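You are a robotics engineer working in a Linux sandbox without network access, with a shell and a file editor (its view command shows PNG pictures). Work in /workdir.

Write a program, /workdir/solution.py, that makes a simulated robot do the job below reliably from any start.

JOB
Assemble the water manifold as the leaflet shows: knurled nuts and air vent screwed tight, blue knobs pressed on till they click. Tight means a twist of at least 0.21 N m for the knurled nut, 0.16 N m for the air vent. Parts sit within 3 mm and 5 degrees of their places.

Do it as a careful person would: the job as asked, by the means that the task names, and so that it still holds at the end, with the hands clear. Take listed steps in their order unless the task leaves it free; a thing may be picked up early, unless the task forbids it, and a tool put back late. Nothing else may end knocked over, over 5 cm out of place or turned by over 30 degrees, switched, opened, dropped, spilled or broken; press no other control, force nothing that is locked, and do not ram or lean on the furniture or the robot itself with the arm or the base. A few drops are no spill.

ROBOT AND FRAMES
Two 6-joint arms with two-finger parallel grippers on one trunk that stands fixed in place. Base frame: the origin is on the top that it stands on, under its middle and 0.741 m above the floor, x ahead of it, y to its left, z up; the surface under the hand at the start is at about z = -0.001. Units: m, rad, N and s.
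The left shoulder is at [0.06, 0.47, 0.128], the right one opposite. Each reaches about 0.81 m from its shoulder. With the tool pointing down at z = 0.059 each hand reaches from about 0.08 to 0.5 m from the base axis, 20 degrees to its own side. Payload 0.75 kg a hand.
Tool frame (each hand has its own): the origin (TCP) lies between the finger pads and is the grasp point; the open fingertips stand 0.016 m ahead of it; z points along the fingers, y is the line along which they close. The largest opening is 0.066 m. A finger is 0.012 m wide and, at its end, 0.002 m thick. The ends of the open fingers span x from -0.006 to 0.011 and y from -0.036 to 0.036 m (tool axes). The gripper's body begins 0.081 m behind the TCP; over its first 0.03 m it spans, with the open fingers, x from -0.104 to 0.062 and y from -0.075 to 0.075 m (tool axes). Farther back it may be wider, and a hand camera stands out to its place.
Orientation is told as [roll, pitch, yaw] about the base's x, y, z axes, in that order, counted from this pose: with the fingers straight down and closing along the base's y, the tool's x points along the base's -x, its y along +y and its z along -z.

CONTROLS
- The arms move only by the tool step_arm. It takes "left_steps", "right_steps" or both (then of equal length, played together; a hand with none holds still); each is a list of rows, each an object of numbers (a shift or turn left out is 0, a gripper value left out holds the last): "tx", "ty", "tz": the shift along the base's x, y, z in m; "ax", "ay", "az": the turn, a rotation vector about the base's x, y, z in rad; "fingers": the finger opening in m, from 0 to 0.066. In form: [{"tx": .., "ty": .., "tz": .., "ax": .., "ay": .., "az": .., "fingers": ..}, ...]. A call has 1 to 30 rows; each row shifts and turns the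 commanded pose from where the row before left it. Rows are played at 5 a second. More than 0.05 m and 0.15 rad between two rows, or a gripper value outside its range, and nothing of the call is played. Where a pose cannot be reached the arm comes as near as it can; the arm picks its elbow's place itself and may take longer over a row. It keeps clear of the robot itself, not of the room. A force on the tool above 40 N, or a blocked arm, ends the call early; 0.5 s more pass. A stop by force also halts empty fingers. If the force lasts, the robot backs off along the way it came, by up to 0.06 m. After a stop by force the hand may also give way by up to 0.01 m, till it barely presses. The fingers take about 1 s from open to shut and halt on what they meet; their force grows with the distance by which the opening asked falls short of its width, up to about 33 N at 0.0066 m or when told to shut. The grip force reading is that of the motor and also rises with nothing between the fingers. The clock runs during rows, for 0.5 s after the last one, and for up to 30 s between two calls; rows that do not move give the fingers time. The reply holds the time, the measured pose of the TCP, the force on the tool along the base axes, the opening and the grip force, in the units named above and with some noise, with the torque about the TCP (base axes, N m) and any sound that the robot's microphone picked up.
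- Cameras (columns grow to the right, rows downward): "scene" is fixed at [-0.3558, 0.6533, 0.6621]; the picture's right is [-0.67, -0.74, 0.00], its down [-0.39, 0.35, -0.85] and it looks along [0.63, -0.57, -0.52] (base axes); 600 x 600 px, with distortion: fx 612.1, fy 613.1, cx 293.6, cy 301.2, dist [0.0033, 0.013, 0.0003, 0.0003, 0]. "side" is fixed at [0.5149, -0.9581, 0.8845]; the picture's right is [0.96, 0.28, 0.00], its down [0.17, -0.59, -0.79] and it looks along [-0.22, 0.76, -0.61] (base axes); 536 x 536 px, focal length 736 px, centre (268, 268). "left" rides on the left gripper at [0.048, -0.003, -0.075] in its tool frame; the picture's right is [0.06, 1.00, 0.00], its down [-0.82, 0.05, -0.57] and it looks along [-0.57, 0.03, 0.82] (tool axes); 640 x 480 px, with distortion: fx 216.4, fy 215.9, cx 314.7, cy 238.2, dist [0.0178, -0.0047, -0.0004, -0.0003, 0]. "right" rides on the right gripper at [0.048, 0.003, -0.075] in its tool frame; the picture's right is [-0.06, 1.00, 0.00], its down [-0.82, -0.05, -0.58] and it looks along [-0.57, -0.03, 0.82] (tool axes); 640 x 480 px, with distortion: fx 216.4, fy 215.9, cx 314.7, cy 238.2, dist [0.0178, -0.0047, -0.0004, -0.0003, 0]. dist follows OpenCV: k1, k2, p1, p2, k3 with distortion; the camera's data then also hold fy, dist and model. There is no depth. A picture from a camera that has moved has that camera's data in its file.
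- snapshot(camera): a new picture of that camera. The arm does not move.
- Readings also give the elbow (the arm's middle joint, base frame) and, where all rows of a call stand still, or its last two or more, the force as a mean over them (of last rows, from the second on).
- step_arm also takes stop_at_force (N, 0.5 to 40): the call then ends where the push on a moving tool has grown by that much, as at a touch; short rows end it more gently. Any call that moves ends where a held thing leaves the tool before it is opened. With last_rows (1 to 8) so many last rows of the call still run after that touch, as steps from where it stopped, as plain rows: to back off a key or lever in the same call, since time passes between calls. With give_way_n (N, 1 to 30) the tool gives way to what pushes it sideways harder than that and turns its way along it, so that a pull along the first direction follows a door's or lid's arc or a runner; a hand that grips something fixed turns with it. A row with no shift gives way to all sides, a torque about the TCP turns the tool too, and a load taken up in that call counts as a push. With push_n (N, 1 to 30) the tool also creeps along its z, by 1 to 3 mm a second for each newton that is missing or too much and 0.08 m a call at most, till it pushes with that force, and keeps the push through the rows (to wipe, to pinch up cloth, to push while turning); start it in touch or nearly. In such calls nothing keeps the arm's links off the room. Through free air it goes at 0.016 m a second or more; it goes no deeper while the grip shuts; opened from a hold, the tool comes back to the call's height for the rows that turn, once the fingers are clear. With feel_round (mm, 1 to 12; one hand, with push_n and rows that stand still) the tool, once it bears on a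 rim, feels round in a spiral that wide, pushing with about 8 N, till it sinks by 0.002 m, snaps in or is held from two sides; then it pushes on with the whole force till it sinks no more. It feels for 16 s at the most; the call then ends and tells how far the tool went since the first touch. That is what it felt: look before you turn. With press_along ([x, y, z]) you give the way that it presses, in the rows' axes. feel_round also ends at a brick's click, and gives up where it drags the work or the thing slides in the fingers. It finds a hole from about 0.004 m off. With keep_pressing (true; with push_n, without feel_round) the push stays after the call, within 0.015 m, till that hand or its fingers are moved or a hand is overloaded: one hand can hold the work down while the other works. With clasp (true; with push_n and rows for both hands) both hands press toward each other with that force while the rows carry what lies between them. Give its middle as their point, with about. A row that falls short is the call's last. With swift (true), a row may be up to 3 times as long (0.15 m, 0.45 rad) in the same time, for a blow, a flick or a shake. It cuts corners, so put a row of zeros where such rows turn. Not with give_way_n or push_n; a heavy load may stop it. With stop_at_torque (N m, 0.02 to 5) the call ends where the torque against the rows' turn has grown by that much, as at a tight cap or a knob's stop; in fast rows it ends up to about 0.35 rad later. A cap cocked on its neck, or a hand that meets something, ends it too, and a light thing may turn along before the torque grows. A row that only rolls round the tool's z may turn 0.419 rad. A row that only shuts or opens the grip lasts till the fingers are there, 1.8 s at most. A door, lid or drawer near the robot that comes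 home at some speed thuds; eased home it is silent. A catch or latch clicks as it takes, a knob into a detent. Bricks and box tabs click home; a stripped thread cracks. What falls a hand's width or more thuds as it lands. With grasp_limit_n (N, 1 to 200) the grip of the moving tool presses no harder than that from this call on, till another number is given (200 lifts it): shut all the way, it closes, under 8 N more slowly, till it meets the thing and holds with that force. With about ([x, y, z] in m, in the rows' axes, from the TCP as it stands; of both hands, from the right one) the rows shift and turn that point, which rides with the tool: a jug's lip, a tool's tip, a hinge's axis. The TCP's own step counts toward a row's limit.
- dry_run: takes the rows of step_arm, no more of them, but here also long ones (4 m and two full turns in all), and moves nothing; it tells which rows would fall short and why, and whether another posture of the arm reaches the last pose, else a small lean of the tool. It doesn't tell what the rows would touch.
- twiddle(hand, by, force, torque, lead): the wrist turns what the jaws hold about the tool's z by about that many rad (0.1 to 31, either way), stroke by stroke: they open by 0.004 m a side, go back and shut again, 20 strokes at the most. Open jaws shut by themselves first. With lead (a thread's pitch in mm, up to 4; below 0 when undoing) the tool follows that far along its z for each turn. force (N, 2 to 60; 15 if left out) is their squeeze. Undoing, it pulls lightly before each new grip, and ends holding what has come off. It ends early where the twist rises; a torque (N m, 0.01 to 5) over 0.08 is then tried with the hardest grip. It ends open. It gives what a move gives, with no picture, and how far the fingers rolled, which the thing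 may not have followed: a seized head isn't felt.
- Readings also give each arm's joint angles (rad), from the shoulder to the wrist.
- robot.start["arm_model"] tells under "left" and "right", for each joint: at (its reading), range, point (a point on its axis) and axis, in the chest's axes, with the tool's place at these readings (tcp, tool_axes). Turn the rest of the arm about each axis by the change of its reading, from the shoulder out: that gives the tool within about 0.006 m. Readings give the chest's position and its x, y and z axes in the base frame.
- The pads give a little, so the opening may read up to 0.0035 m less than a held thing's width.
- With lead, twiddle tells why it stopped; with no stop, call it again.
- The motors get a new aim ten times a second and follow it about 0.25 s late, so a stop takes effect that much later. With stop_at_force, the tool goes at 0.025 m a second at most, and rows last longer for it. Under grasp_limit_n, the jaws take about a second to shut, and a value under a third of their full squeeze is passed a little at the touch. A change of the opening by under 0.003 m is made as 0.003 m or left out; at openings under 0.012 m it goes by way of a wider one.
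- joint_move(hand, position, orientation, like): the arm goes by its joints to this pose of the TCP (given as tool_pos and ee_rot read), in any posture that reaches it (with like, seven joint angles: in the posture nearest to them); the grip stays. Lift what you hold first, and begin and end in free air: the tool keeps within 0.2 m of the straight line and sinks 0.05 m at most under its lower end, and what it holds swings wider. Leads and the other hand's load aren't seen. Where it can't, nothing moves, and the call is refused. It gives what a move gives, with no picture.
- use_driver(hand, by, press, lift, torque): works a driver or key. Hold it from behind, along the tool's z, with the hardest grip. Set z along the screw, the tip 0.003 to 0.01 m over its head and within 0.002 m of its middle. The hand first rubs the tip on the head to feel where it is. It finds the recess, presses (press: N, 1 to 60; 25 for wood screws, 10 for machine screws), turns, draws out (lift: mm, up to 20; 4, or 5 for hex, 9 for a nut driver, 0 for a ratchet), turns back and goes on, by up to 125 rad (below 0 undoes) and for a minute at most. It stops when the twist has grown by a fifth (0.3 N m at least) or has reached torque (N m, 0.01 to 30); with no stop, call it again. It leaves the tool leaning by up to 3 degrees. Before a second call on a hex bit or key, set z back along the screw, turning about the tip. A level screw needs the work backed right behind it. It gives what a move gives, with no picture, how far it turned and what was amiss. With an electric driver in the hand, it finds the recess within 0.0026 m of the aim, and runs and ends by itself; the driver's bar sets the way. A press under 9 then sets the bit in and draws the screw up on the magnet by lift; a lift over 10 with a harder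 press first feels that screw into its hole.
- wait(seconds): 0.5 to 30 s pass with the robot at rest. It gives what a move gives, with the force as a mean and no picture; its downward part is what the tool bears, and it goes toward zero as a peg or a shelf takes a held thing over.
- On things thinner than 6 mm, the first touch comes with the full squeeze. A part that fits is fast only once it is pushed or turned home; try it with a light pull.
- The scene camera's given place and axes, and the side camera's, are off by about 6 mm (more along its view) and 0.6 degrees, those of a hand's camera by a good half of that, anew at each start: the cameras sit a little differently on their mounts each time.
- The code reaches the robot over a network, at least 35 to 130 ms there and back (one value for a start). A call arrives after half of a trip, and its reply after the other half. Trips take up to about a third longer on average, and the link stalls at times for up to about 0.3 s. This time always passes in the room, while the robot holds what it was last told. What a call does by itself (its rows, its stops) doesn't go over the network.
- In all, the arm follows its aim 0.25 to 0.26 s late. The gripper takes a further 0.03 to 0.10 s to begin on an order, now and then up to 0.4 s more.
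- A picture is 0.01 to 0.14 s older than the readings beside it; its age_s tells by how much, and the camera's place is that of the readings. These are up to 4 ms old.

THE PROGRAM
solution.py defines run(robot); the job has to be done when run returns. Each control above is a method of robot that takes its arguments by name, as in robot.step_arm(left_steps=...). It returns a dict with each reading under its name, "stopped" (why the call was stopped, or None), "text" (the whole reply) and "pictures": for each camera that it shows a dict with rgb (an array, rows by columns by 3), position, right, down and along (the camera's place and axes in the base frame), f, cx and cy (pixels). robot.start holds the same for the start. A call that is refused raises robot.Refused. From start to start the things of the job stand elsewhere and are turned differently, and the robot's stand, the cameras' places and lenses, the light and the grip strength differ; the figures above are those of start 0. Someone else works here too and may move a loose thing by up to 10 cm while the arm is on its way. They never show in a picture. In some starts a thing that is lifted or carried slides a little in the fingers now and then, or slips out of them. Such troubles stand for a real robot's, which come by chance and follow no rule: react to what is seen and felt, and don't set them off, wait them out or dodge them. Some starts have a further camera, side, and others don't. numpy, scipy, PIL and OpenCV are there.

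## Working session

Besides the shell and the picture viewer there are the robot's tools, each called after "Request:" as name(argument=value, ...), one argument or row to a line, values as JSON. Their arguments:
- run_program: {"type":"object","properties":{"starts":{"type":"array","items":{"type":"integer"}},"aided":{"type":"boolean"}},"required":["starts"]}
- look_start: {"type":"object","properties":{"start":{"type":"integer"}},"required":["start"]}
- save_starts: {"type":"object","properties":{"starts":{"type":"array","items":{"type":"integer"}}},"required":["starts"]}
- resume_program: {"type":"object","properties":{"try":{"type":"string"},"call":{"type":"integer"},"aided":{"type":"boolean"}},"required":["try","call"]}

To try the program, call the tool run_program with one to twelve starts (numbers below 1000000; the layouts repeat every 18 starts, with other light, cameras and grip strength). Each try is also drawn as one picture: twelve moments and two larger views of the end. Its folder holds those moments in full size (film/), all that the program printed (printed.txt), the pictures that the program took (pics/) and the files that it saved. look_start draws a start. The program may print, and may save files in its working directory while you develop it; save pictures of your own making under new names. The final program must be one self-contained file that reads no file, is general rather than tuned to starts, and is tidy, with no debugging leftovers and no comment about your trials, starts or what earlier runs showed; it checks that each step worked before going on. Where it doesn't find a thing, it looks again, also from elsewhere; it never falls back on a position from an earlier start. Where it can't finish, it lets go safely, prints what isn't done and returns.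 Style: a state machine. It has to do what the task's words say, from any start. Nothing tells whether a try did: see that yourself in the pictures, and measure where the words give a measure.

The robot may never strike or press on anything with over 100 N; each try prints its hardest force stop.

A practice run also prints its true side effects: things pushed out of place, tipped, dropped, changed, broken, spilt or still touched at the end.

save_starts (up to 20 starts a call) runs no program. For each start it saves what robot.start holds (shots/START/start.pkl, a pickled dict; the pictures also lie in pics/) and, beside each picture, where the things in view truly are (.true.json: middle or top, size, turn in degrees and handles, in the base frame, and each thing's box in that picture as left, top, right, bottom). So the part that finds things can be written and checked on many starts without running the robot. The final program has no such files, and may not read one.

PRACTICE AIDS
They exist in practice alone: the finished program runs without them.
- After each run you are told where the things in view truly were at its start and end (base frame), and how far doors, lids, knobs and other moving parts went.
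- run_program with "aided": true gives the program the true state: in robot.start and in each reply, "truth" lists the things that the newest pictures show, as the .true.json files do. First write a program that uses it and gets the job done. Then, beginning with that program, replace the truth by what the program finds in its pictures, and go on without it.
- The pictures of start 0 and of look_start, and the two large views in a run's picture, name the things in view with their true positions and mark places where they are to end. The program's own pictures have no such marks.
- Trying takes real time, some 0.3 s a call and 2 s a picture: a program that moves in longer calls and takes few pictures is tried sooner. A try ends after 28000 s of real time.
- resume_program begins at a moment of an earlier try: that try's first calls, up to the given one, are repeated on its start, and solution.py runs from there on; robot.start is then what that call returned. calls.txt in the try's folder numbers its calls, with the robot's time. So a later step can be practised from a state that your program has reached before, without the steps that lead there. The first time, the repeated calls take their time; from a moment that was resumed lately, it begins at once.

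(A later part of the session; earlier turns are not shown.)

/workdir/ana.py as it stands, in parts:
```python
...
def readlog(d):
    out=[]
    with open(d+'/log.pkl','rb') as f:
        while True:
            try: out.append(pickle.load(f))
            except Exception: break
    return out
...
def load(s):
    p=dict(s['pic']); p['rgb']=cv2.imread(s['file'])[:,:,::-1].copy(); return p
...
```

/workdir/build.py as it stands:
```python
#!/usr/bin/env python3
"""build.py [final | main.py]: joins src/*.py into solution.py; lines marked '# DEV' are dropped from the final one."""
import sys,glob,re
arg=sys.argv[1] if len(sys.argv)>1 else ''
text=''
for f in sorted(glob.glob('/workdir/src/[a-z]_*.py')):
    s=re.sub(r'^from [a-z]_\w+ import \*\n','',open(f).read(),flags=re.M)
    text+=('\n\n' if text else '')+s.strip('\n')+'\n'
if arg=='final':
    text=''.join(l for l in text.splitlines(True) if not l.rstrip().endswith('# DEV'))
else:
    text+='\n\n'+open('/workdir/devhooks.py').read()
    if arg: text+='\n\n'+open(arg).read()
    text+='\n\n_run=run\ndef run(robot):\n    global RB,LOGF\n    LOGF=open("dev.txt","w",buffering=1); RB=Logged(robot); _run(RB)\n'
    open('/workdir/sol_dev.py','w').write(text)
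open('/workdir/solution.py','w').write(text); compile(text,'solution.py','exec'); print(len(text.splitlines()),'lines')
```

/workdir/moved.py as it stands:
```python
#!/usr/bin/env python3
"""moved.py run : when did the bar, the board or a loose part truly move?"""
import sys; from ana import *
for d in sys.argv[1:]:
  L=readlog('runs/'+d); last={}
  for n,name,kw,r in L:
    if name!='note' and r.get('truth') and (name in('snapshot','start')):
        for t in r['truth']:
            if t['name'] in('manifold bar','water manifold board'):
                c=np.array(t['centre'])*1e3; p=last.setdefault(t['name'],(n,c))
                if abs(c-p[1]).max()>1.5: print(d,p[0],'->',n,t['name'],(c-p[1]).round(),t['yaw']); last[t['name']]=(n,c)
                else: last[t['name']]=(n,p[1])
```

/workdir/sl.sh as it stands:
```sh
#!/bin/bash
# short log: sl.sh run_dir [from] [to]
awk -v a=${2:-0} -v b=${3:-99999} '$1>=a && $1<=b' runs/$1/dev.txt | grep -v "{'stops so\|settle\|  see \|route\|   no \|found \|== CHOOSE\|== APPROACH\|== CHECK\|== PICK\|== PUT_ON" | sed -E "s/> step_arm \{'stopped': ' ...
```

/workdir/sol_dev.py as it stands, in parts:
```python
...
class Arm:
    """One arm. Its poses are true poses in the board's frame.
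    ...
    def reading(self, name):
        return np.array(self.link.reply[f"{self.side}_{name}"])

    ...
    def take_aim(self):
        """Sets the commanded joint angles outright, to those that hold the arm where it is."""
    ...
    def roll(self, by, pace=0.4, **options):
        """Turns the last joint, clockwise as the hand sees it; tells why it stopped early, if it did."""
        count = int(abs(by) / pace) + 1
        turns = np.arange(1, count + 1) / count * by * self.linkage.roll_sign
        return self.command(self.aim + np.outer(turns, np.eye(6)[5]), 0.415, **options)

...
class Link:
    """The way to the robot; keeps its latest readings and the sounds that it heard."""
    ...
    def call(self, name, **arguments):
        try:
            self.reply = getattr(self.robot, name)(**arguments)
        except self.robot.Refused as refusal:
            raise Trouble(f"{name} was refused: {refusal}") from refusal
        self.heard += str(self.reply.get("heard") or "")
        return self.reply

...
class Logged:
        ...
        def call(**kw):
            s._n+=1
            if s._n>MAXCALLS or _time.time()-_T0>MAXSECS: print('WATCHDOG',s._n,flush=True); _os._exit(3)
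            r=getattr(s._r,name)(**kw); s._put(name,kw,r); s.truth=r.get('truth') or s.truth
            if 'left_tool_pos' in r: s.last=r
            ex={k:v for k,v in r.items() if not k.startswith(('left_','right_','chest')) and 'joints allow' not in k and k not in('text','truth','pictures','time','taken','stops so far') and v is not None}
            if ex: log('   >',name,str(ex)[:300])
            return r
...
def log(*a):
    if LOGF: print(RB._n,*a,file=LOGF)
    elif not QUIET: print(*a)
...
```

```bash
cd /workdir && cat tr.py | head -40; python3 tr.py 018_start29 300 321 | cut -c1-200; ./sl.sh 018_start29 280 330; python3 tr.py 019_start29 0 30 | cut -c1-200 | head -30; cat runs/019_start29/printed.txt | head -30 | cut -c1-200
```

```text
#!/usr/bin/env python3
"""tr.py run from to : per call, commanded sum and measured change"""
import sys
from ana import *
L=[e for e in readlog('runs/'+sys.argv[1]) if e[1]!='note']
a,b=int(sys.argv[2]),int(sys.argv[3]); prev=None
f=lambda v,p=1:' '.join(('%5.'+str(p)+'f')%x for x in v)
for n,name,kw,r in L:
    if a<=n<=b:
        if name=='step_arm':
            s='left' if 'left_steps' in kw else 'right'; rows=kw[s+'_steps']
            t=np.array([[x.get(k,0) for k in('tx','ty','tz','ax','ay','az')] for x in rows]).sum(0)
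            o={k[:6]:v for k,v in kw.items() if not k.endswith('steps') and k!='press_along'}
            if 'fingers' in rows[0]: o['f']=round(rows[0]['fingers']*1e3)
            d=(np.array(r[s+'_tool_pos'])-prev[s+'_tool_pos'])*1e3
            dq=(np.array(r[s+'_joint angles'])-prev[s+'_joint angles'])[[0,1,3,4,5]]*1e3
            print(n,s[0],'%2d'%len(rows),'cmd',f(t[:3]*1e3),'%5.2f'%t[5],'got',f(d),'dq',f(dq,0),'F',f(r[s+'_contact_force']),'w%.1f'%(r[s+'_width']*1e3),'dt%.1f'%(r['time']-prev['time']),str(o).replace("'",'') if o else '','STOP' if r['stopped'] else '')
        else: print(n,name)
    if 'left_tool_pos' in r: prev=r
300 r  2 cmd   3.5  11.1   7.1  0.00 got   1.5   4.7   1.8 dq     0     3   -11     0    -7 F  -2.4  -7.2  -1.3 w43.0 dt1.0  
301 r 11 cmd   0.0  -0.1  -0.0  4.14 got   1.1   1.5   0.6 dq    -2     2    -5     1    -2 F  -0.5  -4.2   1.0 w43.0 dt2.8  
302 r  1 cmd   0.0   0.0   0.0  0.00 got   1.6  -0.2  -0.3 dq    -3     0     0    -1     0 F  -0.9  -4.5   0.5 w30.8 dt2.0 {grasp_: 9, f: 0} 
303 r  3 cmd  -2.4  -4.5  -2.6  0.00 got  -0.1   0.0  -0.5 dq     2     0     2    -6    -3 F   3.8   6.2   7.9 w30.8 dt1.1  
304 r 19 cmd   0.0   0.0   0.0 -5.60 got  -2.1  -1.5  -3.9 dq     3     0    14     4   -14 F   1.8   4.0   0.2 w30.8 dt5.7 {stop_a: 0.12} 
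305 r  1 cmd   0.0   0.0   0.0  0.00 got  -1.0  -2.0   0.1 dq     0     0     0    -2     9 F  -1.1  -3.1  -1.5 w42.7 dt0.9 {grasp_: 200, f: 43} 
306 r 14 cmd  -0.0  -0.0  -0.0  5.60 got  -0.3   0.9  -0.1 dq     2     0     0     2    -4 F   1.3   4.5   0.6 w42.7 dt3.4  
307 r  1 cmd   0.0   0.0   0.0  0.00 got   1.2  -0.6   0.1 dq    -2     0     0    -5     2 F   1.0  -0.1   0.5 w31.5 dt1.7 {grasp_: 9, f: 0} 
308 r  2 cmd  -0.0  -0.0  -0.0 -0.00 got   0.0   0.0   0.0 dq     0     0     0     0     0 F   0.0  -0.7   1.0 w31.5 dt0.9  
309 r 19 cmd   0.0   0.0   0.0 -5.60 got  -0.1   0.0  -0.1 dq     2     0     1    -2     0 F  -0.1  -2.2  -0.8 w31.7 dt4.4 {stop_a: 0.12} 
310 r  1 cmd   0.0   0.0   0.0  0.00 got  -0.2   0.0   0.0 dq     0     0     0     2     0 F   0.7   0.8  -0.1 w42.7 dt1.0 {grasp_: 200, f: 43} 
311 r 15 cmd  -0.0  -0.0  -0.0  5.60 got  -0.9   0.4   0.1 dq     0     0     0     7     0 F   0.5   2.6   0.0 w42.7 dt3.5  
312 r  1 cmd   0.0   0.0   0.0  0.00 got   1.3  -0.4  -0.1 dq    -2     0     0    -6     0 F   0.8   0.9  -0.5 w31.7 dt1.5 {grasp_: 9, f: 0} 
313 r  2 cmd  -0.0  -0.0  -0.0 -0.00 got   0.0   0.0   0.0 dq     0     0     0     0     0 F   0.3   0.1   0.4 w31.7 dt1.0  
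314 r 19 cmd   0.0   0.0   0.0 -5.60 got   0.1  -0.1   0.0 dq     0     0     0    -1     0 F   0.2  -1.5   0.9 w31.3 dt4.4 {stop_a: 0.12} 
315 r  1 cmd   0.0   0.0   0.0  0.00 got  -0.3   0.1   0.0 dq     0     0     0     1     0 F   0.8   0.2  -0.1 w42.3 dt0.9 {grasp_: 200, f: 43} 
316 r 14 cmd  -0.0  -0.0  -0.0  5.60 got  -0.8   0.0  -0.1 dq     0     0     0     4     2 F  -0.8  -1.2   0.7 w42.3 dt3.3  
317 r  1 cmd   0.0   0.0   0.0  0.00 got   0.8  -0.6   0.3 dq    -2     0     0     0     1 F   0.6  -4.2  -0.4 w31.1 dt1.6 {grasp_: 9, f: 0} 
318 r  2 cmd   0.0   0.0   0.0  0.00 got   0.0   0.0   0.0 dq     0     0     0     0     0 F  -1.2  -2.8  -0.1 w31.1 dt0.9  
319 r 19 cmd   0.0   0.0   0.0 -5.60 got  -6.1   7.3   0.5 dq    16     0    -3    14   -21 F   0.6   1.9   2.1 w22.9 dt6.8 {stop_a: 0.12} STOP
320 joint_move
321 r  1 cmd   0.0   0.0   0.0  0.00 got  -0.3  -0.1   0.0 dq     0     0     0     1     0 F  -0.3  -0.7  -0.9 w42.8 dt0.9 {grasp_: 200, f: 43} 
283 width 31.1 33.1 [3.3 -0.2 12.6]
286 held 0.79 [4.5 -0.1 12.4] change [1.3 -0.1 -0.2] 0.4 err[-1.2 1.1 0.4] t1/1
288 held 0.78 [4.5 -0.2 12.5] change [-0.1 -0.0 0.1] -0.4 err[-0.6 1.6 1.1] t0/1
293 proud [0.2 -0.1 5.7] [-0.5 -5.4 22.6]
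294 > SANK [0.0004, -0.0008, -0.0105], 'stops so far': '4, the hardest at 41 N'
295 proud [1.4 -1.1 -4.7] [ 0.9 1.4 -1. ]
296 == SCREW t550 real 776 cpu 17
304 stroke 5.59 of 5.6 False w 30.8 [0.3 1.0 0.9] [1.8 4. 0.2] 0.01
309 stroke 5.59 of 11.2 False w 31.7 [0.2 -0.8 0.7] [-0.1 -2.2 -0.8] 0.08
314 stroke 5.59 of 16.8 False w 31.3 [0.6 -0.9 0.7] [ 0.2 -1.5 0.9] 0.07
319 > the held thing left the tool, 'stops so far': '4, the hardest at 41 N'
320 stroke 5.23 of 22.0 False w 22.9 [-6.3 6.1 1.5] [ 0.2 0.2 -0.5] 0.07
fast q -1.02 T 0.06 xy [167, -111] w 0.0311 
fast q 0.79 T 0.09 xy [167, -111] w 0.0317 
fast q 2.58 T 0.26 xy [167, -111] w 0.0315 
hard q 2.60 T 0.35 xy [167, -111] w 0.0306 
hard q 2.63 T 0.41 xy [167, -111] w 0.0306 
hard q 2.65 T 0.44 xy [167, -111] w 0.0306 
hard q 2.67 T 0.45 xy [167, -111] w 0.0308 
hard q 2.70 T 0.46 xy [167, -111] w 0.0308 
hard q 2.71 T 0.47 xy [167, -111] w 0.0308 
hard q 2.74 T 0.43 xy [167, -110] w 0.0308 
hard q 2.77 T 0.42 xy [167, -110] w 0.031 
hard q 2.79 T 0.57 xy [167, -110] w 0.031 
hard q 2.81 T 0.47 xy [166, -110] w 0.031 
hard q 2.83 T 0.54 xy [166, -110] w 0.031 
hard q 2.88 T 0.29 xy [166, -110] w 0.0308 
slip q 2.99 T 0.07 xy [167, -112] w 0.0313 
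slip q 3.06 T 0.14 xy [167, -112] w 0.031 
slip q 3.06 T 0.05 xy [167, -112] w 0.031 
slip q 3.06 T 0.04 xy [167, -112] w 0.0308 
slip q 3.06 T 0.11 xy [167, -112] w 0.0308 
slip q 3.06 T 0.09 xy [167, -111] w 0.0308 Traceback (most recent call last):
  File "/workdir/tr.py", line 5, in <module>
    L=[e for e in readlog('runs/'+sys.argv[1]) if e[1]!='note']
                  ~~~~~~~^^^^^^^^^^^^^^^^^^^^^
  File "/workdir/ana.py", line 6, in readlog
    with open(d+'/log.pkl','rb') as f:
         ~~~~^^^^^^^^^^^^^^^^^^^
FileNotFoundError: [Errno 2] No such file or directory: 'runs/019_start29/log.pkl'
```

```bash
cd /workdir && python3 moved.py 018_start29 | cut -c1-200 | head; ls runs/018_start29 runs/018_start29/film | head -40; python3 - <<'EOF'
from ana import *
L=[e for e in readlog('runs/018_start29') if e[1]!='note']
for n,name,kw,r in L:
    if n in(304,309,314,319): print(n,r['text'][:900].replace('\n',' | '))
    if n>318 and r.get('truth'): print(n,[ (t['name'],t['centre'],t.get('yaw'),t.get('tilt')) for t in r['truth'] if 'bar' in t['name']])
for n,name,kw,r in [e for e in readlog('runs/017_start21') if e[1]!='note']:
    if n in(275,391,546): print(n,kw.keys(),len(list(kw.values())[0]),r['text'][:300].replace('\n',' | '))
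EOF
python3 tr.py 017_start21 270 280 | cut -c1-200;python3 tr.py 017_start21 388 393 | cut -c1-200;python3 tr.py 018_start29 319 330 | cut -c1-200
```

```text
018_start29 288 -> 330 manifold bar [-3. 43.  0.] -83.0
runs/018_start29:
calls.txt
dbg
dev.txt
film
film.png
log.pkl
pics
printed.txt
solution.py

runs/018_start29/film:
00_0s.png
01_23s.png
02_54s.png
03_93s.png
04_121s.png
05_155s.png
06_197s.png
07_251s.png
08_313s.png
09_419s.png
10_520s.png
11_627s.png
304 time: 565.7 | left_tool_pos: [0.2481, 0.4191, 0.2503] | left_ee_rot: [-0.004, -0.005, -0.498] | left_contact_force: [-0.8, -1.4, -0.4] | left_wrist_torque: [0.05, 0.01, 0.01] | left_width: 0.0661 | left_gripper_force: 0.0 | left_joint angles: [0.258, -0.543, 0.0, 1.998, 0.005, 1.682, -0.239] | left_elbow: [-0.0398, 0.4971, 0.416] | right_tool_pos: [0.1671, -0.11, 0.0787] | right_ee_rot: [0.011, -0.007, -1.496] | right_contact_force: [1.8, 4.0, 0.2] | right_wrist_torque: [-0.07, 0.06, 0.01] | right_width: 0.0308 | right_gripper_force: 7.8 | right_joint angles: [1.288, 0.166, 0.0, 1.873, -0.012, 1.105, 2.789] | right_elbow: [0.0902, -0.3661, 0.4139] | right joints allow a turn about the tool's z of: [0.175, -5.76] | chest position: [0.0, 0.0, 0.1279] | chest axes: [[1.0, 0.0, 0.0], [0.0, 1.0, 0.0], [0.0, 0.0, 1.0]] | stops so far: 4, the hardest at 41 N
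309 time: 577.0 | left_tool_pos: [0.2481, 0.4191, 0.2503] | left_ee_rot: [-0.004, -0.005, -0.498] | left_contact_force: [-1.0, -0.3, -0.5] | left_wrist_torque: [0.03, -0.02, 0.03] | left_width: 0.0661 | left_gripper_force: 0.0 | left_joint angles: [0.258, -0.543, 0.0, 1.998, 0.005, 1.682, -0.239] | left_elbow: [-0.0398, 0.4971, 0.416] | right_tool_pos: [0.1669, -0.1117, 0.0787] | right_ee_rot: [0.012, -0.016, -1.497] | right_contact_force: [-0.1, -2.2, -0.8] | right_wrist_torque: [0.09, -0.05, 0.08] | right_width: 0.0317 | right_gripper_force: 9.8 | right_joint angles: [1.29, 0.166, 0.0, 1.874, -0.019, 1.112, 2.794] | right_elbow: [0.0902, -0.3661, 0.4139] | right joints allow a turn about the tool's z of: [0.175, -5.76] | chest position: [0.0, 0.0, 0.1279] | chest axes: [[1.0, 0.0, 0.0], [0.0, 1.0, 0.0], [0.0, 0.0, 1.0]] | stops so far: 4, the hardest at 41 N
314 time: 588.4 | left_tool_pos: [0.2481, 0.4191, 0.2503] | left_ee_rot: [-0.004, -0.005, -0.498] | left_contact_force: [-0.8, 0.6, -0.4] | left_wrist_torque: [0.05, 0.04, 0.02] | left_width: 0.0661 | left_gripper_force: 0.1 | left_joint angles: [0.258, -0.543, 0.0, 1.998, 0.005, 1.682, -0.239] | left_elbow: [-0.0398, 0.4971, 0.416] | right_tool_pos: [0.1672, -0.1118, 0.0787] | right_ee_rot: [0.011, -0.016, -1.496] | right_contact_force: [0.2, -1.5, 0.9] | right_wrist_torque: [0.14, -0.1, 0.07] | right_width: 0.0313 | right_gripper_force: 6.9 | right_joint angles: [1.288, 0.166, 0.0, 1.874, -0.017, 1.112, 2.791] | right_elbow: [0.0902, -0.3661, 0.4139] | right joints allow a turn about the tool's z of: [0.175, -5.76] | chest position: [0.0, 0.0, 0.1279] | chest axes: [[1.0, 0.0, 0.0], [0.0, 1.0, 0.0], [0.0, 0.0, 1.0]] | stops so far: 4, the hardest at 41 N
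319 time: 601.9 | left_tool_pos: [0.2481, 0.4191, 0.2503] | left_ee_rot: [-0.004, -0.005, -0.498] | left_contact_force: [-0.3, 0.8, -0.4] | left_wrist_torque: [0.06, 0.04, 0.01] | left_width: 0.0661 | left_gripper_force: 0.1 | left_joint angles: [0.258, -0.543, 0.0, 1.998, 0.005, 1.682, -0.239] | left_elbow: [-0.0398, 0.4971, 0.416] | right_tool_pos: [0.1608, -0.105, 0.0794] | right_ee_rot: [0.005, 0.009, -1.124] | right_contact_force: [0.6, 1.9, 2.1] | right_wrist_torque: [-0.14, -0.01, 0.02] | right_width: 0.0229 | right_gripper_force: 8.2 | right_joint angles: [1.302, 0.166, 0.0, 1.871, 0.002, 1.094, 2.424] | right_elbow: [0.0891, -0.366, 0.414] | right joints allow a turn about the tool's z of: [0.524, -5.411] | chest position: [0.0, 0.0, 0.1279] | chest axes: [[1.0, 0.0, 0.0], [0.0, 1.0, 0.0], [0.0, 0.0, 1.0]] | stops so far: 4, the hardest at 41 N | stopped in row 18 (right hand): the held thing left the tool; the commanded po
319 [('manifold bar', [0.165, -0.038, 0.034], -89.0, 0)]
320 [('manifold bar', [0.165, -0.038, 0.034], -89.0, 0)]
321 [('manifold bar', [0.165, -0.038, 0.034], -89.0, 0)]
322 [('manifold bar', [0.161, 0.01, 0.034], -83.0, 0)]
323 [('manifold bar', [0.161, 0.01, 0.034], -83.0, 0)]
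324 [('manifold bar', [0.161, 0.01, 0.034], -83.0, 0)]
325 [('manifold bar', [0.161, 0.01, 0.034], -83.0, 0)]
326 [('manifold bar', [0.161, 0.01, 0.034], -83.0, 0)]
327 [('manifold bar', [0.161, 0.01, 0.034], -83.0, 0)]
328 [('manifold bar', [0.161, 0.01, 0.034], -83.0, 0)]
329 [('manifold bar', [0.161, 0.01, 0.034], -83.0, 0)]
330 [('manifold bar', [0.161, 0.01, 0.034], -83.0, 0)]
275 dict_keys(['left_steps', 'stop_at_torque']) 19 time: 542.5 | left_tool_pos: [0.1881, 0.0694, 0.0923] | left_ee_rot: [0.023, 0.002, 2.503] | left_contact_force: [-1.7, -2.1, 0.7] | left_wrist_torque: [-0.01, -0.05, 0.03] | left_width: 0.0126 | left_gripper_force: 9.2 | left_joint angles: [1.253, 0.272, 0.0, 1.67, 0.019, 1.183, -2.536] | left_elbow: [0.1029, 0.33
391 dict_keys(['left_steps', 'grasp_limit_n']) 1 time: 748.4 | left_tool_pos: [0.1756, 0.011, 0.0877] | left_ee_rot: [-0.014, -0.005, 1.468] | left_contact_force: [0.6, -1.2, -2.0] | left_mean force: [1.6, -6.73, -0.81] | left_wrist_torque: [-0.13, -0.08, -0.02] | left_width: 0.0198 | left_gripper_force: 0.1 | left_joint angles: [1.33, 0.456, 0.0, 1.4, -0.016, 1.
546 dict_keys(['right_steps']) 1 time: 1009.5 | left_tool_pos: [0.2489, 0.4206, 0.2529] | left_ee_rot: [-0.024, 0.008, -0.496] | left_contact_force: [1.5, -1.6, 2.0] | left_wrist_torque: [-0.02, 0.11, -0.03] | left_width: 0.0659 | left_gripper_force: 0.0 | left_joint angles: [0.232, -0.527, 0.0, 1.981, 0.021, 1.705, -0.26] | left_elbow: [-0.0371, 
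270 l  2 cmd   1.8   0.9   7.2 -0.01 got   1.5  -0.2  -3.9 dq    -7    -3    18    10   -32 F   2.0  -9.5   0.0 w42.5 dt1.0  
271 l  2 cmd  -0.1  -0.0   0.2 -0.00 got   0.0   0.0   0.0 dq     0     0     0     0     0 F   2.6 -10.0  -0.6 w42.5 dt0.9  
272 l  2 cmd  -0.1  -0.0   0.2 -0.00 got   0.0   0.0   0.0 dq     0     0     0     0     0 F   2.1  -8.3   0.9 w42.5 dt1.0  
273 l  1 cmd   0.0   0.0   0.0  0.00 got  -1.9  -0.5   0.0 dq     3    -2     3     4    -3 F   1.7 -10.2   0.2 w31.7 dt1.5 {grasp_: 9, f: 0} 
274 l  1 cmd   0.0  -0.0  -3.0  0.00 got   0.0   0.0  -0.1 dq     0    -2     4     0    -5 F   0.6  -8.8   1.4 w31.7 dt0.8  
275 l 19 cmd  -0.1  -0.0   0.0 -5.58 got   0.3   0.2   7.4 dq   -12   -19     1    24     1 F  -1.7  -2.1   0.7 w12.6 dt5.2 {stop_a: 0.12} STOP
276 l  1 cmd   0.0   0.0   0.0  0.00 got   0.8   0.4   0.0 dq    -2     0     0    -2     0 F  -0.7   0.3  -0.9 w41.0 dt1.2 {grasp_: 200, f: 41} 
277 l 14 cmd   0.1   0.1  -0.0  5.33 got   1.8   0.3  -0.9 dq   -10     7    -8    16    11 F   1.2  -6.1   1.3 w41.0 dt3.3  
278 l  2 cmd  -3.8   1.3 -20.8 -0.02 got  -2.7   0.9 -12.4 dq    19    12    27   -33   -37 F   1.0  -1.8   3.9 w41.0 dt1.0  
279 l  1 cmd   0.0   0.0   0.0  0.00 got  -0.1  -0.3  -0.4 dq     2     2     0    -2    -2 F   1.4  -0.3   4.7 w31.0 dt0.9 {grasp_: 200, f: 0} 
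280 l 30 cmd   0.1  -0.1   0.0 -1.16 got   1.2  -0.8  -0.4 dq    -2     7   -10    -1     9 F  -0.1   3.6   1.8 w31.0 dt6.5 {stop_a: 0.3} 
388 l  2 cmd  -3.0   2.9  15.9 -0.01 got  -2.8   1.5   2.1 dq     0    -9     9    12     0 F   3.5 -10.7  -0.4 w41.0 dt0.9  
389 l  2 cmd   0.5   0.3  -0.5  0.00 got  -0.1   0.3  -0.3 dq     0     0     1     0     0 F   2.2 -11.0  -0.2 w41.0 dt1.0  
390 l  2 cmd   0.7   0.4  -0.5  0.00 got   0.0   0.0   0.0 dq     0     0     0     0     0 F   1.8 -10.5  -0.1 w41.0 dt0.9  
391 l  1 cmd   0.0   0.0   0.0  0.00 got   0.5   2.0   1.1 dq    -3    -8    11     3    -6 F   0.6  -1.2  -2.0 w19.8 dt2.0 {grasp_: 9, f: 0} STOP
392 l  1 cmd   0.0   0.0   0.0  0.00 got   1.6  -0.7  -0.2 dq    -2     0     0     0    -7 F   1.4  -4.1   1.1 w41.0 dt1.2 {grasp_: 200, f: 41} 
393 l  6 cmd   0.3  -1.9  60.6  0.01 got  -0.2  -2.5  46.5 dq     2   -14  -136     0   171 F  -0.5   0.3  -5.8 w41.0 dt1.7  
319 r 19 cmd   0.0   0.0   0.0 -5.60 got  -6.1   7.3   0.5 dq    16     0    -3    14   -21 F   0.6   1.9   2.1 w22.9 dt6.8 {stop_a: 0.12} STOP
320 joint_move
321 r  1 cmd   0.0   0.0   0.0  0.00 got  -0.3  -0.1   0.0 dq     0     0     0     1     0 F  -0.3  -0.7  -0.9 w42.8 dt0.9 {grasp_: 200, f: 43} 
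322 r 14 cmd  -0.0  -0.1  -0.0  5.22 got   0.2  -1.6   1.7 dq     0    -5     2    -5     4 F   0.0  -0.4   0.5 w42.8 dt3.4  
323 r  2 cmd   9.4  -4.2  -3.3 -0.02 got   6.1  -3.5  -0.9 dq   -16     5    -5    -8    16 F  -4.1  -8.3  -0.2 w42.7 dt0.9  
324 r  1 cmd   0.0   0.0   0.0  0.00 got   3.0  -0.6  -0.1 dq    -3     3    -2    -7     3 F   0.4  -2.4   0.3 w0.0 dt3.2 {grasp_: 9, f: 0} 
325 r  1 cmd   0.0   0.0   0.0  0.00 got  -1.2   0.7   0.1 dq     0     0    -2     7     0 F  -1.0  -5.5  -0.6 w42.3 dt1.3 {grasp_: 200, f: 43} 
326 r  7 cmd  -0.0  -0.5  68.0 -0.00 got   0.4   0.1  56.1 dq     2   -68  -110    -4   176 F  -0.9  -0.5  -5.5 w42.3 dt2.0  
327 r  1 cmd   0.0   0.0   0.0  0.00 got   0.3  -0.1   0.3 dq     0     0     0    -2     0 F   0.5   1.1  -3.6 w66.1 dt1.1 {grasp_: 200, f: 66} 
328 r 30 cmd  -1.2  -7.5   3.9 -2.80 got  -1.2  -5.1  18.6 dq    -4   -56     7     6    11 F  -0.5  -2.4   0.0 w66.1 dt6.9  
329 r 21 cmd   0.6   0.6 -22.6 -1.32 got   0.4   0.7 -20.8 dq    -2    54     4     3    -4 F   1.0   2.1   3.1 w66.1 dt4.8  
330 snapshot
```

```bash
cd /workdir && cat > exp/m5.py <<'EOF'
def run(robot):
    f=open('/workdir/runs/018_start29/log.pkl','rb'); first=_pickle.load(f)[3]
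    for c in first['pictures']: first['pictures'][c]['rgb']=np.zeros((9,9,3),np.uint8)
    now=robot.start; robot.start=first; link=Link(robot); arm=Arm(link,'right'); link.reply=now
    arm.take_aim()
    def st(tag,s=''): print(tag,'q %.2f T %.2f'%(arm.rolled,arm.reading('wrist_torque')[2]),(arm.reading('tool_pos')*1e3).round(1),'w %.1f'%(arm.opening*1e3),'t %.1f'%link.reply['time'],s[28:70],link.heard)
    def grip(f): link.call('step_arm',right_steps=[{'fingers':0.0}],grasp_limit_n=f)
    for g,pace,thr in [(18,.14,.03),(18,.14,.02),(18,.22,.03),(13,.14,.03),(200,.07,.03),(18,.14,.1)]:
        grip(g); st('grip %s %s %s'%(g,pace,thr))
        s=arm.roll(2.8-arm.rolled,pace,stop_at_torque=thr); st(' run',s)
        if g==200 or thr==.1:
            grip(200)
            for k in range(6):
                arm.roll(.03); st('  step')
                if arm.reading('wrist_torque')[2]>.4: break
        grip(200); arm.roll(-.05); st('  undo'); arm.roll(-.1); st('  undo'); arm.roll(-.15); st('  undo'); arm.roll(-1.6,.3); st('  back')
    arm.grip(.045)
EOF
python3 build.py exp/m5.py
```

```text
1796 lines
```

Request:
resume_program(
  try="018_start29",
  call=318,
)

```text
start 29: the program ran to its end; ended at 676 s after 65 calls; force stops 0; side effects: none; picture: runs/020_start29/film.png
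truly, at the start (base frame, m): valve insert middle [0.141, 0.209, 0.024], turned -132.0 degrees; valve insert middle [0.014, 0.178, 0.003], turned -40.0 degrees; valve insert middle [0.07, 0.048, 0.016], turned 91.0 degrees; valve insert middle [0.379, 0.084, 0.024], turned 123.0 degrees; knurled nut middle [0.266, 0.207, 0.01], turned 12.0 degrees; valve knob middle [0.12, -0.286, 0.011], turned -44.0 degrees; knurled nut middle [0.39, -0.095, 0.008], turned -106.0 degrees; valve knob middle [0.239, -0.264, 0.011], turned -26.0 degrees; knurled nut middle [0.385, 0.22, 0.007], turned 20.0 degrees; valve knob middle [0.282, -0.199, 0.011], turned 136.0 degrees; knurled nut middle [0.324, -0.048, 0.01], turned -14.0 degrees; valve knob middle [0.259, -0.013, 0.011], turned -115.0 degrees; air vent middle [0.431, -0.237, 0.009], turned -166.0 degrees; water manifold leaflet middle [0.523, 0.229, 0.126], turned -89.0 degrees; water manifold board middle [0.234, -0.03, 0.002], turned -89.0 degrees; manifold bar middle [0.164, -0.033, 0.034], turned -89.0 degrees
truly, at the end (base frame, m): valve insert middle [0.163, 0.009, 0.075], turned -81.0 degrees; valve insert middle [0.162, 0.069, 0.075], turned -16.0 degrees; valve insert middle [0.166, -0.112, 0.075], turned 89.0 degrees; valve insert middle [0.165, -0.051, 0.075], turned -148.0 degrees; knurled nut middle [0.162, 0.068, 0.065], turned 65.0 degrees; valve knob middle [0.12, -0.286, 0.011], turned -44.0 degrees; knurled nut middle [0.166, -0.112, 0.066], turned 144.0 degrees; valve knob middle [0.239, -0.264, 0.011], turned -26.0 degrees; knurled nut middle [0.283, 0.047, 0.01], turned -101.0 degrees; valve knob middle [0.282, -0.199, 0.011], turned 136.0 degrees; knurled nut middle [0.324, -0.048, 0.01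], turned -14.0 degrees; valve knob middle [0.259, -0.013, 0.011], turned -115.0 degrees; air vent middle [0.431, -0.237, 0.009], turned -166.0 degrees; manifold bar middle [0.164, -0.033, 0.034], turned -89.0 degrees; water manifold board middle [0.234, -0.03, 0.002], turned -89.0 degrees; water manifold leaflet middle [0.523, 0.229, 0.126], turned -89.0 degrees
0.02 [ 166.7 -112.    78.9] w 30.2 t 613.6  
  undo q -2.97 T -0.04 [ 166.8 -112.    78.9] w 30.2 t 614.4  
  back q -3.03 T 0.06 [ 166.7 -112.    78.9] w 30.2 t 615.9  
grip 18 0.22 0.03 q -3.03 T 0.00 [ 166.8 -112.    78.9] w 30.4 t 617.1  
 run q -0.64 T 0.09 [ 166.8 -111.8   78.7] w 30.4 t 622.2 d): the torque grew by the amount asked; t 
  undo q -0.66 T -0.36 [ 166.8 -111.8   78.7] w 30.2 t 624.2  
  undo q -0.76 T -0.20 [ 166.8 -111.8   78.7] w 30.2 t 624.9  
  undo q -0.92 T -0.08 [ 166.8 -111.8   78.7] w 30.2 t 625.7  
  back q -2.52 T -0.05 [ 166.8 -111.8   79.1] w 30.2 t 627.4  
grip 13 0.14 0.03 q -2.53 T 0.01 [ 166.8 -111.8   79.1] w 30.6 t 628.2  
 run q -1.76 T 0.01 [ 166.8 -111.8   78.9] w 30.6 t 632.0 ): the torque grew by the amount asked; th 
  undo q -1.80 T -0.12 [ 166.8 -111.8   78.9] w 30.2 t 634.0  
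  undo q -1.90 T -0.10 [ 166.8 -111.8   79. ] w 30.2 t 634.8  
  undo q -2.06 T -0.04 [ 166.8 -111.8   79. ] w 30.2 t 635.5  
  back q -3.03 T 0.03 [ 166.8 -111.8   79.2] w 30.2 t 637.8  
grip 200 0.07 0.03 q -3.03 T -0.01 [ 166.8 -111.8   79.2] w 30.2 t 638.6  
 run q -0.81 T -0.05 [ 166.8 -111.8   78.8] w 30.2 t 650.8 ): the torque grew by the amount asked; th 
  step q -0.79 T 0.17 [ 166.8 -111.8   78.8] w 30.2 t 652.3  
  step q -0.76 T 0.20 [ 166.8 -111.8   78.8] w 30.2 t 653.1  
  step q -0.74 T 0.25 [ 166.8 -111.8   78.8] w 30.2 t 653.8  
  step q -0.71 T 0.28 [ 166.8 -111.8   78.8] w 30.2 t 654.6  
  step q -0.68 T 0.35 [ 166.8 -111.8   78.8] w 30.2 t 655.3  
  step q -0.66 T 0.31 [ 166.8 -111.8   78.8] w 30.2 t 656.1  
  undo q -0.66 T -0.30 [ 166.8 -111.8   78.8] w 30.2 t 657.5  
  undo q -0.77 T -0.08 [ 166.8 -111.8   78.8] w 30.2 t 658.3  
  undo q -0.92 T -0.04 [ 166.8 -111.8   78.8] w 30.2 t 659.1  
  back q -2.52 T -0.01 [ 166.8 -111.7   79.2] w 30.2 t 660.8  
grip 18 0.14 0.1 q -2.52 T 0.00 [ 166.8 -111.7   79.2] w 30.4 t 662.1  
 run q -0.69 T -0.02 [ 166.8 -111.7   79.1] w 30.4 t 666.4 d): the torque grew by the amount asked; t 
  step q -0.68 T 0.24 [ 166.8 -111.7   79.1] w 30.2 t 668.4  
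  step q -0.66 T 0.32 [ 166.8 -111.7   79.1] w 30.2 t 669.2  
  step q -0.63 T 0.34 [ 166.8 -111.7   79.1] w 30.2 t 669.9  
  step q -0.60 T 0.42 [ 166.8 -111.5   79.1] w 30.2 t 670.7  
  undo q -0.60 T -0.21 [ 166.8 -111.5   79.1] w 30.2 t 672.2  
  undo q -0.70 T -0.18 [ 166.6 -111.4   79.3] w 30.2 t 672.9  
  undo q -0.86 T -0.10 [ 166.6 -111.5   79.3] w 30.2 t 673.6  
  back q -2.46 T -0.01 [ 166.5 -112.3   79.4] w 30.2 t 675.4
```

```bash
cd /workdir && head -12 runs/020_start29/printed.txt | cut -c1-150; grep -h "stroke" runs/017_start21/dev.txt runs/018_start*/dev.txt | cut -c1-120 | awk '{print $1,$3,$5,$6,$8,$NF}' | tr '\n' ';' | cut -c1-3000
```

```text
grip 18 0.14 0.03 q -2.80 T 0.02 [ 166.9 -112.2   78.8] w 31.0 t 597.1  
 run q -0.89 T 0.05 [ 166.6 -111.6   78.5] w 30.6 t 603.6 d): the torque grew by the amount asked; t 
  undo q -0.93 T -0.02 [ 166.6 -111.6   78.5] w 30.2 t 605.1  
  undo q -1.03 T -0.04 [ 166.6 -111.6   78.5] w 30.2 t 605.8  
  undo q -1.18 T 0.03 [ 166.5 -111.6   78.6] w 30.2 t 606.6  
  back q -2.78 T -0.02 [ 166.7 -112.    78.8] w 30.2 t 608.3  
grip 18 0.14 0.02 q -2.79 T -0.11 [ 166.7 -112.    78.8] w 30.4 t 609.1  
 run q -2.68 T 0.00 [ 166.7 -111.9   78.8] w 30.4 t 610.9 ): the torque grew by the amount asked; th 
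  undo q -2.72 T -0.11 [ 166.7 -111.9   78.8] w 30.2 t 612.9  
  undo q -2.82 T -0.02 [ 166.7 -112.    78.9] w 30.2 t 613.6  
  undo q -2.97 T -0.04 [ 166.8 -112.    78.9] w 30.2 t 614.4  
  back q -3.03 T 0.06 [ 166.7 -112.    78.9] w 30.2 t 615.9  
275 5.32 5.3 False 12.6 0.03];281 1.18 6.5 True 31.0 0.09];290 5.57 12.1 False 30.6 0.04];299 5.56 17.6 False 30.6 0.06];308 5.52 23.2 False 31.3 0.12];316 1.98 25.1 False 31.7 -0.07];322 0.26 25.4 True 29.2 0.05];354 5.58 5.6 False 30.6 0.08];361 5.60 11.2 False 31.7 0.03];370 5.57 16.8 False 30.6 0.06];378 1.63 18.4 False 30.6 -0.08];385 1.20 19.6 True 30.2 0.09];411 2.25 2.2 False 31.7 -0.13];417 0.10 2.3 True 31.0 -0.11];457 5.56 5.6 False 30.6 ];466 5.61 11.2 False 31.7 0.01];475 5.59 16.8 False 30.6 -0.01];483 2.74 19.5 False 31.0 -0.08];489 0.43 19.9 True 29.5 0.01];528 5.59 5.6 False 31.0 0.01];537 5.58 11.2 False 30.2 0.03];546 5.59 16.8 False 20.5 0.03];554 4.55 21.3 False 29.9 -0.02];561 0.08 21.4 True 30.6 -0.16];617 5.60 5.6 False 29.2 0.07];626 5.57 11.2 False 29.2 0.04];635 5.58 16.7 False 29.2 0.03];642 3.45 20.2 False 29.5 -0.12];648 0.12 20.3 True 28.8 -0.01];210 5.59 5.6 False 30.7 0.02;215 5.59 11.2 False 31.5 -0.01;220 5.59 16.8 False 30.7 0.02;225 5.59 22.4 False 31.8 0.09;231 1.71 24.1 False 29.0 -0.01;238 0.05 24.1 True 30.5 -0.02;267 5.58 5.6 False 30.7 0.06;272 5.58 11.2 False 31.5 0.06;277 5.59 16.7 False 30.7 0.1;283 4.03 20.8 False 31.0 -0.03;289 0.07 20.8 True 31.0 -0.01;195 5.58 5.6 False 31.6 0.07;200 5.58 11.2 False 30.8 0.0;205 5.58 16.7 False 31.6 0.01;211 4.58 21.3 False 31.2 0.0;217 0.06 21.4 True 30.8 0.08;244 5.58 5.6 False 30.8 0.05;249 5.59 11.2 False 31.6 0.04;254 5.58 16.8 False 31.2 -0.01;260 2.55 19.3 False 31.2 0.09;266 0.03 19.3 True 31.2 -0.03;293 5.60 5.6 False 31.6 0.07;298 5.58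 11.2 False 30.8 0.03;303 5.59 16.8 False 31.6 -0.01;308 5.59 22.4 False 30.8 0.15;314 5.22 27.6 False 31.2 0.0;321 0.06 27.7 True 31.0 -0.02;243 5.59 5.6 False 30.8 0.02;248 5.58 11.2 False 31.7 0.01;253 5.60 16.8 False 30.8 0.07;259 3.14 19.9 False 31.0 -0.03;265 0.12 20.0 True 30.4 0.05;304 5.59 5.6 False 30.8 0.01;309 5.59 11.2 False 31.7 0.08;314 5.59 16.8 False 31.3 0.07;320 5.23 22.0 False 22.9 0.07;
```

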